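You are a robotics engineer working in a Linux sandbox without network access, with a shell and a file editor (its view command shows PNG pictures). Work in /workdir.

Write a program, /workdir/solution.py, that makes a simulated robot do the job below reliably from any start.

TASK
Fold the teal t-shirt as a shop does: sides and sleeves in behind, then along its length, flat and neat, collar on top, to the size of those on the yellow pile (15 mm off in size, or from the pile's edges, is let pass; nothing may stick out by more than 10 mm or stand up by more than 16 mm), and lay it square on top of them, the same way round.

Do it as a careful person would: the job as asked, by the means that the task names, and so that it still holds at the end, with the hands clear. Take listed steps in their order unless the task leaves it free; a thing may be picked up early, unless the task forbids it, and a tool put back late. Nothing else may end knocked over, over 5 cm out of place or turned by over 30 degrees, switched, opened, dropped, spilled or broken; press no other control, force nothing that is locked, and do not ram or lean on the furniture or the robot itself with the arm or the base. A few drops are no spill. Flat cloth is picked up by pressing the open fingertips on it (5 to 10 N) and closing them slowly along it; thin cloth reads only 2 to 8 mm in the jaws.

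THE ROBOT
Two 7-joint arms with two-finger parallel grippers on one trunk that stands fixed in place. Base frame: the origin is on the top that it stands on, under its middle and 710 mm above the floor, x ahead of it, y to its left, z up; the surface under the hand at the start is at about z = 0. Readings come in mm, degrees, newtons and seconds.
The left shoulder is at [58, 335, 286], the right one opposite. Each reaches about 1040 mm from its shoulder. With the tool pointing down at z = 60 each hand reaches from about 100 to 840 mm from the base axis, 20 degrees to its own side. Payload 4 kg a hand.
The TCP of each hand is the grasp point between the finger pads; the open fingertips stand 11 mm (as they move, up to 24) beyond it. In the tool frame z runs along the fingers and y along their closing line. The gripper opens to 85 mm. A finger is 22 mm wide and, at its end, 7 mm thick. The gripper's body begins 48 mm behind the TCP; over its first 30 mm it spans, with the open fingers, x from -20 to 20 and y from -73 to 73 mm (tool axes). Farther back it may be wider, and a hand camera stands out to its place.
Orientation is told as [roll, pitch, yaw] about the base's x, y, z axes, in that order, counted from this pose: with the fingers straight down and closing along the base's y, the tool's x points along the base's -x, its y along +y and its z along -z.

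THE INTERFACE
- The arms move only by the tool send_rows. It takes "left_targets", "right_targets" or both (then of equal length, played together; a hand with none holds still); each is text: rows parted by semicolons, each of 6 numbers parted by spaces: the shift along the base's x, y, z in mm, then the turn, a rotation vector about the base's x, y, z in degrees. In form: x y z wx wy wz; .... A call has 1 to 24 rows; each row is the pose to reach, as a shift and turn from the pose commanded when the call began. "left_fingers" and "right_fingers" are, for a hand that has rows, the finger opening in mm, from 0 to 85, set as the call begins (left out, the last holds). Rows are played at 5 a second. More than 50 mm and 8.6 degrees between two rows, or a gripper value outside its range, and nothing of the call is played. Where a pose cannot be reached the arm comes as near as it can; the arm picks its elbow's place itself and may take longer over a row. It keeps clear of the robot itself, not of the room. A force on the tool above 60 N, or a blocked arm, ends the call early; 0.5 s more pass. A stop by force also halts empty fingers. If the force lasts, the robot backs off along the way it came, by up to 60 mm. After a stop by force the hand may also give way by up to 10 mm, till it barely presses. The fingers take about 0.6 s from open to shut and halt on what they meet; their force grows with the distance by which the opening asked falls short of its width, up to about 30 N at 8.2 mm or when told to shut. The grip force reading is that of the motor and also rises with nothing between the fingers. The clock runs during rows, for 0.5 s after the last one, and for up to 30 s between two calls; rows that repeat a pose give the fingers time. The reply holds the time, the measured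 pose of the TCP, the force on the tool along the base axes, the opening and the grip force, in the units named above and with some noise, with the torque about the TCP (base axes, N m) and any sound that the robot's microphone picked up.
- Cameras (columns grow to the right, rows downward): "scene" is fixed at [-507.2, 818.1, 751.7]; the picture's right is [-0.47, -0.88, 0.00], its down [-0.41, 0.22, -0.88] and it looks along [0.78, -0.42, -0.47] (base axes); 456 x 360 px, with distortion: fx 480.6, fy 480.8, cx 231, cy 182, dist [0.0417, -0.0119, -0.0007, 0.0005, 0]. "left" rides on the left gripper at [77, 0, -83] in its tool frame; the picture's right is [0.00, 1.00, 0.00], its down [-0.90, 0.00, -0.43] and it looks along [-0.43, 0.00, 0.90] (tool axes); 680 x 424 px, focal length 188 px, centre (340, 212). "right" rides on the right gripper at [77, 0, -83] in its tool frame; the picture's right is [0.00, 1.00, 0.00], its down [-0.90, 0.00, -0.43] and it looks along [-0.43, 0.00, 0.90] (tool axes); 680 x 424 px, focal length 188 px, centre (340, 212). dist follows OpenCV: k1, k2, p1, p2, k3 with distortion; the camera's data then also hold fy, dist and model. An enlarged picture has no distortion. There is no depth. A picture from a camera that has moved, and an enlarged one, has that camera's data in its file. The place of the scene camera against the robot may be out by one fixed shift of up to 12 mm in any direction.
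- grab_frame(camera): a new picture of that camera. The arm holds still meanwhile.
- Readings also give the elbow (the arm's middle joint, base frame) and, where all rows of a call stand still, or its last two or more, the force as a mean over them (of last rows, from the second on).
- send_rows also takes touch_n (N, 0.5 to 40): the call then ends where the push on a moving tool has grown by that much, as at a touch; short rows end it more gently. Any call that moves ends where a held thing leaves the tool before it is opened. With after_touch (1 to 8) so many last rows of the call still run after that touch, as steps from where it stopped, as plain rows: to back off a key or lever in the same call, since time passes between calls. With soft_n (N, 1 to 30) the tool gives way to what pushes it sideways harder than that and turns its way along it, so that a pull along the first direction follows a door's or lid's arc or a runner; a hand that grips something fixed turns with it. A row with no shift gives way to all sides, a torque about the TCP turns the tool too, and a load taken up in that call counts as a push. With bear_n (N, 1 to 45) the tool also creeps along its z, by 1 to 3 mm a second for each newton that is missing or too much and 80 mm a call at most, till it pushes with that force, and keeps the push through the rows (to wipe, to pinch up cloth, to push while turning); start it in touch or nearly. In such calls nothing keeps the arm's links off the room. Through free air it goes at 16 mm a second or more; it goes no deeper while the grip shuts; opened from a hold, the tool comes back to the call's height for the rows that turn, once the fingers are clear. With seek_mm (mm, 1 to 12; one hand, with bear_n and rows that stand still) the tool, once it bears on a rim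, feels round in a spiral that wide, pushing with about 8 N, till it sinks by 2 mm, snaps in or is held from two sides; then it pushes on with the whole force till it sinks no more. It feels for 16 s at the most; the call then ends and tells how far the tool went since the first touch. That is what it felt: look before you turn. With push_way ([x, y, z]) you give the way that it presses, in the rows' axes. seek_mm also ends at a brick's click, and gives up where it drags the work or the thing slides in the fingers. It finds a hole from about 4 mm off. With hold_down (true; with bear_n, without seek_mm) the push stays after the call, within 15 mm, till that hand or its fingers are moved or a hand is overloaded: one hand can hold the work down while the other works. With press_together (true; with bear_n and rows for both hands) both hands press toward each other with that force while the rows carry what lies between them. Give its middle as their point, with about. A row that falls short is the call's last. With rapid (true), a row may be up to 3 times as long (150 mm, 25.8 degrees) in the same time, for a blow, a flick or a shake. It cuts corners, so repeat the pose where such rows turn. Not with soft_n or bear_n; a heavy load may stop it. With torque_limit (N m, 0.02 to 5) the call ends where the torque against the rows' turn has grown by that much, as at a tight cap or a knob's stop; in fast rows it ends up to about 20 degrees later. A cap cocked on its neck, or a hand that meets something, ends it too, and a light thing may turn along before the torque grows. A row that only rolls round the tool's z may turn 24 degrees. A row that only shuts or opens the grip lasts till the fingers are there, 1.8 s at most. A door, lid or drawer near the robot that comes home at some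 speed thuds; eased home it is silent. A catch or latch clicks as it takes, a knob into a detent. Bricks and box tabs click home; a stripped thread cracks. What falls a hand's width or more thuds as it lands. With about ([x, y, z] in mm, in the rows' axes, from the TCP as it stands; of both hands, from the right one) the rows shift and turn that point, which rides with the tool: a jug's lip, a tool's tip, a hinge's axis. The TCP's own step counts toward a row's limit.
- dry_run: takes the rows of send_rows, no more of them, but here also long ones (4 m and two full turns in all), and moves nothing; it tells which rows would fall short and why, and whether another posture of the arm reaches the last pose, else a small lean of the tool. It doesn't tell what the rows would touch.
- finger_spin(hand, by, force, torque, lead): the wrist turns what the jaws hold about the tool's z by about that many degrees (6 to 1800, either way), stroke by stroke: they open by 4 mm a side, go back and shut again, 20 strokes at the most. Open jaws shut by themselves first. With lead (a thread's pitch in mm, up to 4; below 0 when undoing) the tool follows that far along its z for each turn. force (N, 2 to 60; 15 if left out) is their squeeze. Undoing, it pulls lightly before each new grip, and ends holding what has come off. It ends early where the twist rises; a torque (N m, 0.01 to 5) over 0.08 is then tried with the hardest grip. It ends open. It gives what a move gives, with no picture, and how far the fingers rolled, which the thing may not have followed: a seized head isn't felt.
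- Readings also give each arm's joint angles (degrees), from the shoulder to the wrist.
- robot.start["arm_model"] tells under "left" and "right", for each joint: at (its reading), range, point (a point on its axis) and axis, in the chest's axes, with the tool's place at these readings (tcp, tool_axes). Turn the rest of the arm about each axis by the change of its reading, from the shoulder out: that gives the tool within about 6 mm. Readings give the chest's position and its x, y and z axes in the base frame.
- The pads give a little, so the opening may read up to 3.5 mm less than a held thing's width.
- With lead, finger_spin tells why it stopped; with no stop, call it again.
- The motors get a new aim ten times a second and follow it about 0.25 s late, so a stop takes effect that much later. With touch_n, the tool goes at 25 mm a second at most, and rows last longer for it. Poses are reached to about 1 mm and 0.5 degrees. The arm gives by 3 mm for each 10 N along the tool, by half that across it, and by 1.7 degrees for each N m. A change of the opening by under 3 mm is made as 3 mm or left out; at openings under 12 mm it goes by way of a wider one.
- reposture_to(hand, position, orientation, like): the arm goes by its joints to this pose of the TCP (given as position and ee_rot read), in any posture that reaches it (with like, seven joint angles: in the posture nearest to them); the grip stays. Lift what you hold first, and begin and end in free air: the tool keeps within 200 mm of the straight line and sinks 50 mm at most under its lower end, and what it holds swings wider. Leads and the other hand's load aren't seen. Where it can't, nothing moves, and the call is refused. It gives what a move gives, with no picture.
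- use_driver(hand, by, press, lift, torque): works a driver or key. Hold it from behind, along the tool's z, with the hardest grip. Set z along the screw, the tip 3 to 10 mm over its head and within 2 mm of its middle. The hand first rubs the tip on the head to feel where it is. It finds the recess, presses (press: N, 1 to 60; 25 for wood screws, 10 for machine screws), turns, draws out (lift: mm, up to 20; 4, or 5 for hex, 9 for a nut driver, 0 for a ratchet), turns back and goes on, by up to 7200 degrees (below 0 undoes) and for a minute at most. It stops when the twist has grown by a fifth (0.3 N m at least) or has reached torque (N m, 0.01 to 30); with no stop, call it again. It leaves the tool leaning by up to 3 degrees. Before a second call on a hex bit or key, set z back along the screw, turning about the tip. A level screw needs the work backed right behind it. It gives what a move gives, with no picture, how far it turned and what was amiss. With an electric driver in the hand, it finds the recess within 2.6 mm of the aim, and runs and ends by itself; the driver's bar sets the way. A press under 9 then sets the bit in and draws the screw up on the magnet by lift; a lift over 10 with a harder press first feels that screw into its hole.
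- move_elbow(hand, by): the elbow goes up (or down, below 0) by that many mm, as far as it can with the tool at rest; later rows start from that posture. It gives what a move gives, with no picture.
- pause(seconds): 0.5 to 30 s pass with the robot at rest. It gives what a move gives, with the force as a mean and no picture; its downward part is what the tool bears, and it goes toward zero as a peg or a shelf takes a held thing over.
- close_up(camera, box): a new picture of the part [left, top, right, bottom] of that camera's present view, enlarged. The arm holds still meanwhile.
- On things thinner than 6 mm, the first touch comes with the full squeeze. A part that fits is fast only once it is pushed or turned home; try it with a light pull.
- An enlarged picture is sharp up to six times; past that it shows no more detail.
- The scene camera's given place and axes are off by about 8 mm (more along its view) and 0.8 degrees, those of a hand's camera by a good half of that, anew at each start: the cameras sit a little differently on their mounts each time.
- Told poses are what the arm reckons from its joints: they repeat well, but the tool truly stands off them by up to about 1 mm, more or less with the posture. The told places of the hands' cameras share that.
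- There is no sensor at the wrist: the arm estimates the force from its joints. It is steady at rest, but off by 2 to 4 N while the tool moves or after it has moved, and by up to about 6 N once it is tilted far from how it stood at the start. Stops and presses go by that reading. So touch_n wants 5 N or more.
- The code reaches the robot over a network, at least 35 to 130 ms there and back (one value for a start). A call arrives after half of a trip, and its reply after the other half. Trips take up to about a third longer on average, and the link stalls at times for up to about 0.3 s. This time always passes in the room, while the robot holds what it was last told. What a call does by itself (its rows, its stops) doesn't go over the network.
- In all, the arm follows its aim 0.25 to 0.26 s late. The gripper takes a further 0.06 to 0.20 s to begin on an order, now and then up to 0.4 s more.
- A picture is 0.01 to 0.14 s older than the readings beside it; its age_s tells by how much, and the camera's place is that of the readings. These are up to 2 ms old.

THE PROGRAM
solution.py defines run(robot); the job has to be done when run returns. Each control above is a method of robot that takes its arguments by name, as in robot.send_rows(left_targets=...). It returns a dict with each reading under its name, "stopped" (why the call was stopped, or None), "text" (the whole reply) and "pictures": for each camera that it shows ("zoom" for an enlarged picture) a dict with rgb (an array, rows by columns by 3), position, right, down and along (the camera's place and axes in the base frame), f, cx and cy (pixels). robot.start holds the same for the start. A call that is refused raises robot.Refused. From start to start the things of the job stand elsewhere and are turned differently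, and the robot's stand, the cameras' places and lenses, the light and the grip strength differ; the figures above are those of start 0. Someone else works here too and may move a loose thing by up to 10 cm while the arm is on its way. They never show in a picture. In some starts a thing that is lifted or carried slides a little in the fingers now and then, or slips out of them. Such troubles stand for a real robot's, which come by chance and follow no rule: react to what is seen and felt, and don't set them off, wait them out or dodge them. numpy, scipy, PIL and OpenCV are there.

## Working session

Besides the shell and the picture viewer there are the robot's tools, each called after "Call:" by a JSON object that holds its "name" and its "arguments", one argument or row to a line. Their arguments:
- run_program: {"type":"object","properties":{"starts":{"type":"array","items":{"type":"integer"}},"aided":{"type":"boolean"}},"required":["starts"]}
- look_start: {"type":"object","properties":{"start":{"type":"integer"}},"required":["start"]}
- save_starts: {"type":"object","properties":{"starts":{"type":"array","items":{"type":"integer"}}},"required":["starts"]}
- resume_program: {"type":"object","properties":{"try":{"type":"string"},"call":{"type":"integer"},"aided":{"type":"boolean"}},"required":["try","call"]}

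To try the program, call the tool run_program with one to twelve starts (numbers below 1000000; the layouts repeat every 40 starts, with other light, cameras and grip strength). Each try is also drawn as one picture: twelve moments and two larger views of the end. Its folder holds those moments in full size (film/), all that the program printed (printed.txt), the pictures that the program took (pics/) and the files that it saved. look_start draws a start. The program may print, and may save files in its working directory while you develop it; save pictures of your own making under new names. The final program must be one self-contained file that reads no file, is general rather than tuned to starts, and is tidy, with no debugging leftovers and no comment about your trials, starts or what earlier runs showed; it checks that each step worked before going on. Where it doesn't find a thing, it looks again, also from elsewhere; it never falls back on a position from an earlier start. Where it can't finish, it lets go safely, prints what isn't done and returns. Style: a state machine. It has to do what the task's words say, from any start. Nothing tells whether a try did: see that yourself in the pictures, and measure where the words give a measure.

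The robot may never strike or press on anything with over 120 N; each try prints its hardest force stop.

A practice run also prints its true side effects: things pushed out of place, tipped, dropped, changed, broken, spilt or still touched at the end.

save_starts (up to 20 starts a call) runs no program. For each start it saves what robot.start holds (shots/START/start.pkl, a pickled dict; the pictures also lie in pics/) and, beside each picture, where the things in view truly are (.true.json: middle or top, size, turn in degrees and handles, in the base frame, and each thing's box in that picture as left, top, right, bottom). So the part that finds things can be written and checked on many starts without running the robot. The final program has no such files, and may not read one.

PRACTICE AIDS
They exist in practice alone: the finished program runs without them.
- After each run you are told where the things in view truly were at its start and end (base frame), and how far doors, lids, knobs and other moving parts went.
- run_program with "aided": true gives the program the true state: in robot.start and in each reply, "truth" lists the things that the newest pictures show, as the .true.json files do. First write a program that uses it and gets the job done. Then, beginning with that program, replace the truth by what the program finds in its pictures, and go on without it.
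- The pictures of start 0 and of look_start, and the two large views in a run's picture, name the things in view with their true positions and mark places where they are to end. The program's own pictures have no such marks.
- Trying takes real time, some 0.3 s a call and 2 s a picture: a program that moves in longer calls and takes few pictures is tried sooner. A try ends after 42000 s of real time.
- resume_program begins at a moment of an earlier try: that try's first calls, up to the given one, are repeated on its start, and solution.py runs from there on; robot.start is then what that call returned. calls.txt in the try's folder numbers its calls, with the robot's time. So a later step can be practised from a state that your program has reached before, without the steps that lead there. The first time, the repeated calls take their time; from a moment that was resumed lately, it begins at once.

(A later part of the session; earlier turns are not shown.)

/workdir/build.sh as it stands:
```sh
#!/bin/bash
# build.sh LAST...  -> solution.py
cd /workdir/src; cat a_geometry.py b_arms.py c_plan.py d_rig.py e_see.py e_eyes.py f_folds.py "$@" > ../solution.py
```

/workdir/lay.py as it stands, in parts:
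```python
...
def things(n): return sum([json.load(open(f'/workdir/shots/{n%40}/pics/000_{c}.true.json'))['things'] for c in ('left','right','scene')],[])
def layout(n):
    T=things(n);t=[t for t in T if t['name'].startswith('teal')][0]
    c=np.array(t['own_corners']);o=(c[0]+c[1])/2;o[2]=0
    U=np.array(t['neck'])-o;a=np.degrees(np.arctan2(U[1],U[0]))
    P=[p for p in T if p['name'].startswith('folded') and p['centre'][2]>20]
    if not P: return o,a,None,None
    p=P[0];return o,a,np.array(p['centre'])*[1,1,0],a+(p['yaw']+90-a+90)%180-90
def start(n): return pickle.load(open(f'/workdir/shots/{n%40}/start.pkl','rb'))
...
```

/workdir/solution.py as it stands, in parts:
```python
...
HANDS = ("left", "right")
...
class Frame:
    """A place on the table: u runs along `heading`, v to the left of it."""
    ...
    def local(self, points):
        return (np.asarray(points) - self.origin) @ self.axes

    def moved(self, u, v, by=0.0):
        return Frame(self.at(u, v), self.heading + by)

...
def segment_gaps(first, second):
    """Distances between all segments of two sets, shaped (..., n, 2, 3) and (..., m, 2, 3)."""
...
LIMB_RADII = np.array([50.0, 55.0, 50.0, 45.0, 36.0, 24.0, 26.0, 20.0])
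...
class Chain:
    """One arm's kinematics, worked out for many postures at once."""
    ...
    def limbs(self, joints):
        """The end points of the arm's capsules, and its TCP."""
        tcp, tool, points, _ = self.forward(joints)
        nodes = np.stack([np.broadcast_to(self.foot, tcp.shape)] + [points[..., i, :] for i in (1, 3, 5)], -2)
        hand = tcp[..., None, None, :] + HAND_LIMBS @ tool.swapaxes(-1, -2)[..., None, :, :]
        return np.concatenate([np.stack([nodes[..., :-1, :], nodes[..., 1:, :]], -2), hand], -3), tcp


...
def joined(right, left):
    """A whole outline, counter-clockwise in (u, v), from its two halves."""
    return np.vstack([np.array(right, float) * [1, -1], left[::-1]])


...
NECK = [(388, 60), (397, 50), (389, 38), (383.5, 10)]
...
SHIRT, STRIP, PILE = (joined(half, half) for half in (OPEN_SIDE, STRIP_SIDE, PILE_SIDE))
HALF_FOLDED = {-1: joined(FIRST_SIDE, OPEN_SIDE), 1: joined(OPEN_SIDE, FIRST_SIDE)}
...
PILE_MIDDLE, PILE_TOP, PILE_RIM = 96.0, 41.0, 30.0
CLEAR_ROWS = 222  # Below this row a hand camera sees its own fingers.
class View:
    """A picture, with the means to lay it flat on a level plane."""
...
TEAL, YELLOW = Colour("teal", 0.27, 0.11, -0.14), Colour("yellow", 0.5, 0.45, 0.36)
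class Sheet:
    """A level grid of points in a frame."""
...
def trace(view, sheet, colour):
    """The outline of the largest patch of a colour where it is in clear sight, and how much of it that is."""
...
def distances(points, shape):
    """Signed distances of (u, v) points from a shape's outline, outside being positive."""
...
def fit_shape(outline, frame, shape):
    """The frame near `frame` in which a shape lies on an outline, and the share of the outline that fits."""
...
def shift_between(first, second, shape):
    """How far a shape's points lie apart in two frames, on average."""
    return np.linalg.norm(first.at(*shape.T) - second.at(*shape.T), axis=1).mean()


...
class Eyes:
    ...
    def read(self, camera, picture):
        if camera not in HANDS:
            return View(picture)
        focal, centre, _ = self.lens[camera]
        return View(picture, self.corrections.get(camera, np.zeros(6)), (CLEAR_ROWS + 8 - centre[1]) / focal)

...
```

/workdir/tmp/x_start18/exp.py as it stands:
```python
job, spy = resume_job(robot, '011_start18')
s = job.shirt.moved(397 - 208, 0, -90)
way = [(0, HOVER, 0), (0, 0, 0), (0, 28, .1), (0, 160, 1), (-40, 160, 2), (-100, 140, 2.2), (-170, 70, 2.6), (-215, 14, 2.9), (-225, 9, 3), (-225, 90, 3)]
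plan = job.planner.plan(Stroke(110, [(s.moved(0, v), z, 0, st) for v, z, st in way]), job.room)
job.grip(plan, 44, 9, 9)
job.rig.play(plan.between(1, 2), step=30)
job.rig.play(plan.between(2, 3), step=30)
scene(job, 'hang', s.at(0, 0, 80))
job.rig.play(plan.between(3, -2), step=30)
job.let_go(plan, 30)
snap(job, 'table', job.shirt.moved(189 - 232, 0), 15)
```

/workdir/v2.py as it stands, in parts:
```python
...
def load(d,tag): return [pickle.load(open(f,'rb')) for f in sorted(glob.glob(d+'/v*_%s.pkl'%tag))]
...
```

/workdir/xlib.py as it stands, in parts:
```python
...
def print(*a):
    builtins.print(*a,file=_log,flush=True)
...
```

View /workdir/tmp/m.png

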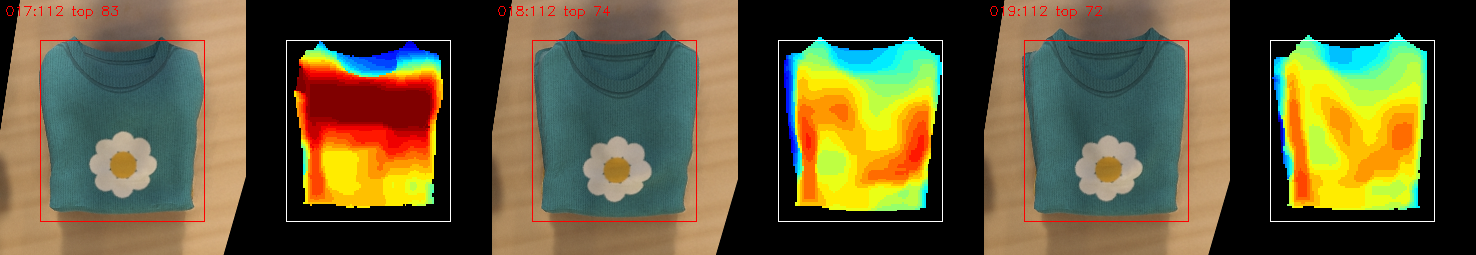

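```bash
cd /workdir && cat lay.py; cat mock1.py; cat mk.sh; grep -B7 -A7 REFUSED runs/016_start107/log.txt | cut -c1-220;  grep -B4 -A4 REFUSED runs/016_start54/log.txt | cut -c1-220
```

```text
import json,pickle,numpy as np
def things(n): return sum([json.load(open(f'/workdir/shots/{n%40}/pics/000_{c}.true.json'))['things'] for c in ('left','right','scene')],[])
def layout(n):
    T=things(n);t=[t for t in T if t['name'].startswith('teal')][0]
    c=np.array(t['own_corners']);o=(c[0]+c[1])/2;o[2]=0
    U=np.array(t['neck'])-o;a=np.degrees(np.arctan2(U[1],U[0]))
    P=[p for p in T if p['name'].startswith('folded') and p['centre'][2]>20]
    if not P: return o,a,None,None
    p=P[0];return o,a,np.array(p['centre'])*[1,1,0],a+(p['yaw']+90-a+90)%180-90
def start(n): return pickle.load(open(f'/workdir/shots/{n%40}/start.pkl','rb'))
if __name__=='__main__':
    for n in range(40):
        o,a,p,b=layout(n);U=np.array([np.cos(np.radians(a)),np.sin(np.radians(a)),0]);V=np.cross([0,0,1],U)
        j=[t for t in things(n) if t['name'].startswith('yellow sham')]
        r=lambda q:'(%4.0f %4.0f)'%((q-o)@U,(q-o)@V)
        print(n,'hem',o[:2].round(),'%.0f'%a,'| pile',None if p is None else (p[:2].round().tolist(),round(b),r(p)),'| box',r(np.array(j[0]['centre'])) if j else None)
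import sys,pickle,json,os,time
import lay
os.makedirs('/workdir/tmp/x_start'+sys.argv[1],exist_ok=True);os.chdir('/workdir/tmp/x_start'+sys.argv[1])
exec(open('/workdir/solution.py').read().replace("open('log.txt', 'w')","sys.stdout if os.environ.get('V') else open(os.devnull,'w')").replace("pickle.dump(","(lambda *a:0)("))
class Mock:
    class Refused(Exception):pass
    def __init__(s,n):
        s.start=lay.start(n);s.start['truth']=lay.things(n);s.n=n
        s.a={h:Chain(s.start,h) for h in HANDS};s.q={h:np.array(s.start[h+'_joint angles'],float) for h in HANDS};s.t=0;s.moves=0
        s.c={h:(np.array(s.start[h+'_position']),TOOL_DOWN) for h in HANDS};s.worst=[]
    def rep(s,cam=None):
        d=dict(s.start);d['time']=s.t
        for h in HANDS: d[h+'_position']=s.c[h][0].round(1).tolist();d[h+'_ee_rot']=Rotation.from_matrix(s.c[h][1]@TOOL_DOWN).as_euler('xyz',degrees=True).round(2).tolist();d[h+'_joint angles']=s.q[h].round(1).tolist()
        if cam:
            p=dict(s.start['pictures'][cam])
            if cam in HANDS:
                t,R=s.c[cam];p.update(position=t+R@[77,0,-83],right=R@[0,1,0],down=R@[-.9,0,-.43],along=R@[-.43,0,.9])
                p['rgb']=s.render(p)
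            d['pictures']={cam:p}
        return d
    def render(s,p):
        o,a,c,b=lay.layout(s.n)
        if c is None: c,b=np.array([-60,200,0.]),a
        f=Frame(o,a);pf=Frame(c+s.slid,b).moved(-96,0);shape=SHIRT.copy()
        if s.pinches>=1: f=f.moved(0,-45-s.drag);shape=HALF_FOLDED[-1].copy()
        if s.pinches>=2: f=f.moved(0,48);shape=STRIP.copy()
        if s.pinches>=3: f=pf.moved(-201,0);shape[:,0]=np.maximum(shape[:,0],199)
        ray=(np.stack([*np.meshgrid(np.arange(680.)-340,np.arange(424.)-212),np.full((424,680),188.)],-1))@np.array([p['right'],p['down'],p['along']])
        im=np.zeros((424,680,3),'u1');im[:]=(180,145,110)
        for fr,sh,z,col in ((pf,PILE,30,(190,150,55)),(f,shape,[3,3,9,55][min(s.pinches,3)],(65,125,125))):
            P=fr.local(p['position']+ray*((z-p['position'][2])/np.minimum(ray[...,2:],-1e-3)))
            m=cv2.fillPoly(np.zeros((1200,1200),'u1'),[np.round((sh+[100,300])*2).astype('i4')],1)
            im[cv2.remap(m,((P[...,:2]+[100,300])*2).clip(-5,1300).astype('f4'),None,cv2.INTER_NEAREST)>0]=col
        return im
    pinches=0;drag=0;slid=np.zeros(3)
    def grab_frame(s,camera): return s.rep(camera)
    def close_up(s,camera,box): return s.rep(camera)
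    def pause(s,seconds): return s.rep()
    def check(s,what):
        L={h:s.a[h].limbs(s.q[h]) for h in HANDS};g=gap_between(L['left'][0],L['right'][0])
        big=type('R',(),{'depth':lambda self,p:np.full(p.shape[:-1],999.)})()
        tr=max(arm_trouble(s.a[h],s.q[h],L[h][0],big) for h in HANDS)
        if g<12 or tr>10: s.worst.append((what,round(s.t),round(float(g)),round(float(tr))))
    def reposture_to(s,hand,position,orientation,like):
        q0=s.q[hand];s.moves+=1
        for k in np.linspace(0,1,15)[1:]: s.q[hand]=q0+(np.array(like)-q0)*k;s.check('post')
        s.t+=5;s.c[hand]=(np.array(position),Rotation.from_euler('xyz',orientation,degrees=True).as_matrix()@TOOL_DOWN);return s.rep()
    def send_rows(s,**k):
        rows={h:np.array([r.split() for r in k[h+'_targets'].split(';')],float) for h in HANDS if h+'_targets' in k}
        c0=dict(s.c)
        if 'touch_n' in k:
            d=list(rows.values())[0][-1,:3]*[1,1,0];L=np.linalg.norm(d);s.slid=s.slid+d*(1-28/L if abs(list(rows.values())[0][-1,2])>20 else 1) if L>28 else s.slid
        if k.get('left_fingers',k.get('right_fingers'))==0: s.pinches+=1;s.p0=s.c['left'][0]
        if k.get('left_fingers')==24 and s.pinches==1: s.drag=np.linalg.norm((s.c['left'][0]-s.p0)[:2])-37
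        for h in HANDS:
            if h+'_fingers' in k: s.start[h+'_opening']=k[h+'_fingers'] or 5.5
        for i in range(len(list(rows.values())[0])):
            for h in rows:
                r=rows[h][i];new=(c0[h][0]+r[:3],Rotation.from_rotvec(r[3:],degrees=True).as_matrix()@c0[h][1])
                assert np.linalg.norm(new[0]-s.c[h][0])<=50 and np.degrees(Rotation.from_matrix(new[1]@s.c[h][1].T).magnitude())<8.6
                s.c[h]=new;s.q[h]=s.a[h].follow(s.q[h][None],new[0][None],new[1][None],3)[0]
            s.check('rows');s.t+=.2
        s.t+=.5
        return s.rep()
for n in map(int,sys.argv[1:2]):
    os.makedirs(f'/workdir/tmp/x_start{n}',exist_ok=True);m=Mock(n);os.chdir(f'/workdir/tmp/x_start{n}');t=time.time();run(m)
    print(n,'cpu %.0f'%(time.time()-t),'t %.0f'%m.t,'repostures',m.moves,'bad',len(m.worst),m.worst[::max(1,len(m.worst)//4)],flush=True)
#!/bin/bash
for n in "$@"; do (OMP_NUM_THREADS=1 V=1 timeout 570 python mock1.py $n 2>&1 | grep -v "^     \|^rows\|^post\|^   T\|^  shirt" > tmp/o$n.txt) & done; wait
for n in "$@"; do cat tmp/o$n.txt | cut -c1-170; done
STATE check_packet
post t=223.3 real 3041 
     left [220.0, 577.7, 155.8] [1.5, -4.2, -97.0] F [-1.1, -0.9, -2.5] op 30.4 J [-44.8, 13.6, 18.8, 124.1, -9.9, 46.9, -12.8]
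     right [449.2, 202.1, 337.5] [22.5, 21.0, -119.1] F [-0.7, 0.0, -0.1] op 30.4 J [62.2, 34.9, -4.9, 60.1, 29.1, 68.6, -15.9]
post t=227.1 real 3047 
     left [211.5, 259.4, 326.3] [16.1, 1.1, 149.4] F [0.1, 0.1, -1.7] op 30.4 J [24.7, -17.8, 18.2, 118.8, -9.8, 83.7, 24.7]
     right [449.2, 202.1, 337.4] [22.5, 21.0, -119.1] F [-0.7, -0.1, -0.1] op 30.4 J [62.2, 35.0, -4.9, 60.0, 29.1, 68.6, -15.9]
REFUSED it found no way there; nothing moved right [224. 392. 220.] [ 21.  20. -96.] [ 83.  51.  -6.  50.  30.  63. -16.]
rows t=228.3 real 3052 
     left [211.7, 259.6, 326.2] [16.2, 1.0, 149.5] F [0.0, 0.0, -1.7] op 30.4 J [24.6, -17.8, 18.2, 118.8, -9.8, 83.7, 24.7]
     right [412.7, 248.9, 315.0] [22.0, 21.0, -114.5] F [-1.1, -1.2, 0.6] op 30.4 J [66.1, 38.2, -6.0, 58.2, 29.8, 67.3, -16.6]
SETBACK check_packet the right hand fell short
STATE check_packet
post t=234.4 real 3064 
     left [112.7, 490.7, 315.1] [16.0, 1.1, -114.0] F [0.5, -0.6, -0.9] op 30.4 J [-71.8, -17.2, 18.6, 120.5, -9.8, 81.4, 25.4]
     right [406.8, 209.2, 324.8] [23.0, 18.1, -103.2] F [-0.1, -0.8, -1.7] op 30.1 J [60.2, 31.2, -11.2, 68.6, 29.8, 62.4, -5.5]
post t=209.4 real 2785 
     left [238.1, 398.9, 281.8] [15.6, -9.6, -138.4] F [-0.7, 0.5, -0.5] op 30.1 J [-6.1, -10.9, 33.3, 122.7, -10.5, 75.4, -1.1]
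     right [177.9, 236.9, 371.3] [25.5, 17.7, -80.5] F [0.2, -1.9, -1.0] op 30.1 J [81.3, 21.5, -12.9, 76.5, 31.1, 64.9, -6.1]
REFUSED it found no way there; nothing moved right [179. 383. 214.] [ 20.  18. -81.] [ 82.  47. -12.  58.  30.  57.  -5.]
rows t=212.2 real 2792 
     left [238.1, 398.9, 281.7] [15.6, -9.6, -138.4] F [-0.3, 0.6, -0.6] op 30.1 J [-6.1, -10.9, 33.3, 122.7, -10.5, 75.4, -1.1]
     right [178.5, 318.1, 298.8] [22.5, 17.9, -80.7] F [0.4, 0.5, -2.6] op 30.1 J [81.5, 34.7, -12.6, 67.5, 31.1, 60.7, -6.3]
SETBACK check_packet the right hand fell short
```

```bash
cd /workdir && ./build.sh g_job.py && cat > t.py <<'EOF'
import lay
exec(open('solution.py').read())
for n,L,R0,R1 in ((107,[24.7, -17.8, 18.2, 118.8, -9.8, 83.7, 24.7],[62.2, 35.0, -4.9, 60.0, 29.1, 68.6, -15.9],[83,51,-6,50,30,63,-16]),(54,[-6.1, -10.9, 33.3, 122.7, -10.5, 75.4, -1.1],[81.3, 21.5, -12.9, 76.5, 31.1, 64.9, -6.1],[82,47,-12,58,30,57,-5])):
    s=lay.start(n);C={h:Chain(s,h) for h in HANDS};l=C['left'].limbs(np.array(L))[0]
    for k in np.linspace(0,1,6):
        r=C['right'].limbs(np.array(R0)*(1-k)+k*np.array(R1))[0];G=segment_gaps(l,r)-LIMB_RADII[:,None]-LIMB_RADII;print(n,k.round(1),G.min().round(),np.unravel_index(G.argmin(),G.shape))
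print()
for n in range(40):
    o,a,p,b=lay.layout(n)
    if p is None: print(n,'no pile');continue
    f=Frame(p,b).moved(-96,0);out=[]
    for t in {t['name']:t for t in lay.things(n)}.values():
        if t['name'].startswith(('teal','folded','window')): continue
        q=f.local(np.array(t['centre']))
        if 150<q[0]<480 and abs(q[1])<220: out.append((t['name'],q.round().tolist(),t.get('size')))
    q=[f.local(x)[:2].round().tolist() for x in (np.zeros(3),C['left'].foot,C['right'].foot)];q=[x for x in q if 150<x[0]<420 and abs(x[1])<200]
    if out or q: print(n,out,q)
EOF
python t.py
```

```text
107 0.0 36.0 (np.int64(4), np.int64(3))
107 0.2 -17.0 (np.int64(4), np.int64(3))
107 0.4 -70.0 (np.int64(4), np.int64(3))
107 0.6 -75.0 (np.int64(3), np.int64(3))
107 0.8 -65.0 (np.int64(5), np.int64(3))
107 1.0 -19.0 (np.int64(5), np.int64(3))
54 0.0 30.0 (np.int64(1), np.int64(4))
54 0.2 14.0 (np.int64(1), np.int64(4))
54 0.4 3.0 (np.int64(1), np.int64(4))
54 0.6 -11.0 (np.int64(1), np.int64(6))
54 0.8 -19.0 (np.int64(1), np.int64(6))
54 1.0 -19.0 (np.int64(1), np.int64(3))

18 [] [[219.0, 154.0]]
19 [] [[268.0, 164.0]]
20 no pile
23 no pile
25 [] [[186.0, 170.0]]
```

```bash
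cd /workdir && cat > t.py <<'EOF'
import lay,glob,pickle,sys
exec(open('solution.py').read())
rng=np.random.default_rng(0)
def view(r): return View(r['pic'],r['corr'],(CLEAR_ROWS+8-212)/r['pic']['f'])
def outline(views,frame,shape,colour,z,steep):
    sheet=Sheet(frame,shape.min(0)-130,shape.max(0)+130,z,2);out=[np.zeros((0,3))]
    for v in views:
        o=trace(v,sheet,colour)[0];out.append(o[v.eye[2]-z>steep*np.linalg.norm(o-v.eye,axis=1)])
    return np.vstack(out)
res={}
for d in sorted(glob.glob('runs/01[56]*')):
    if d.endswith('t81'): continue
    for tag,k in (('fold_first_side',0),('fold_second_side',1),('fold_onto_pile',2),('fold_onto_pile',3)):
        R=[pickle.load(open(f,'rb')) for f in sorted(glob.glob(d+'/v*_%s.pkl'%tag))]
        if len(R)<2+2*(k>1): continue
        R=R[-2:] if k!=2 else R[-4:-2]
        V=[view(r) for r in R]
        if k<3:
            f=Frame(*R[0]['shirt']);col,z=TEAL,3+3*k
            if k==1:
                o=outline(V,f,SHIRT,col,z,.5);shape=max(HALF_FOLDED.values(),key=lambda s:np.mean(np.abs(distances(f.local(o),s))<12))
            else: shape=SHIRT if k==0 else joined(*[[(0,76 if '016' in d else 88),(380,78),*NECK]]*2)
        else: f,shape,col,z=Frame(*R[0]['pile']),PILE,YELLOW,PILE_RIM
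        o=outline(V,f,shape,col,z,.5)
        D=lambda fr:np.abs(distances(fr.local(o),shape))
        row=[len(o),np.mean(D(f)>10),np.mean(D(f)>15)]
        for m in (20,30,50):
            row.append(np.percentile([np.mean(D(f.moved(m*np.cos(a),m*np.sin(a)))>15) for a in np.arange(0,6.28,.4)],15))
        if k==3:
            errs=[]
            for use in ([v for v,r in zip(V,R) if np.any(r['corr'])],V):
                oo=outline(use,f,shape,col,z,.5);g,sh=fit_shape(oo,f.moved(40,30,5),shape);errs+= [shift_between(g,f,shape),sh]
            row+=errs
        res.setdefault(k,[]).append(row)
np.set_printoptions(precision=2,suppress=True,linewidth=150)
for k,v in res.items(): print(k,len(v));print(np.percentile(v,[0,10,50,90,100],axis=0))
EOF
python t.py
```

```text
0 23
[[128.     0.     0.     0.     0.24   0.57]
 [148.2    0.     0.     0.16   0.35   0.62]
 [166.     0.     0.     0.23   0.41   0.71]
 [208.8    0.23   0.12   0.3    0.54   0.76]
 [212.     0.33   0.21   0.36   0.56   0.81]]
1 23
[[ 70.     0.     0.     0.11   0.21   0.5 ]
 [142.     0.     0.     0.15   0.31   0.59]
 [161.     0.06   0.     0.27   0.43   0.67]
 [199.4    0.25   0.16   0.34   0.52   0.71]
 [253.     0.39   0.26   0.48   0.57   0.75]]
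2 22
[[175.     0.01   0.     0.04   0.1    0.34]
 [193.3    0.02   0.     0.06   0.12   0.4 ]
 [216.     0.07   0.05   0.11   0.2    0.5 ]
 [270.8    0.12   0.1    0.2    0.33   0.58]
 [296.     0.28   0.16   0.27   0.35   0.63]]
3 22
[[164.     0.15   0.13   0.3    0.44   0.61   1.11   0.52   0.38   0.48]
 [216.9    0.21   0.17   0.32   0.48   0.63   2.26   0.54   1.47   0.53]
 [312.5    0.25   0.2    0.38   0.52   0.67   4.33   0.64   2.53   0.63]
 [319.9    0.38   0.23   0.44   0.54   0.7    9.     0.82   8.48   0.7 ]
 [328.     0.44   0.25   0.48   0.6    0.7   15.53   0.84  21.29   0.74]]
```

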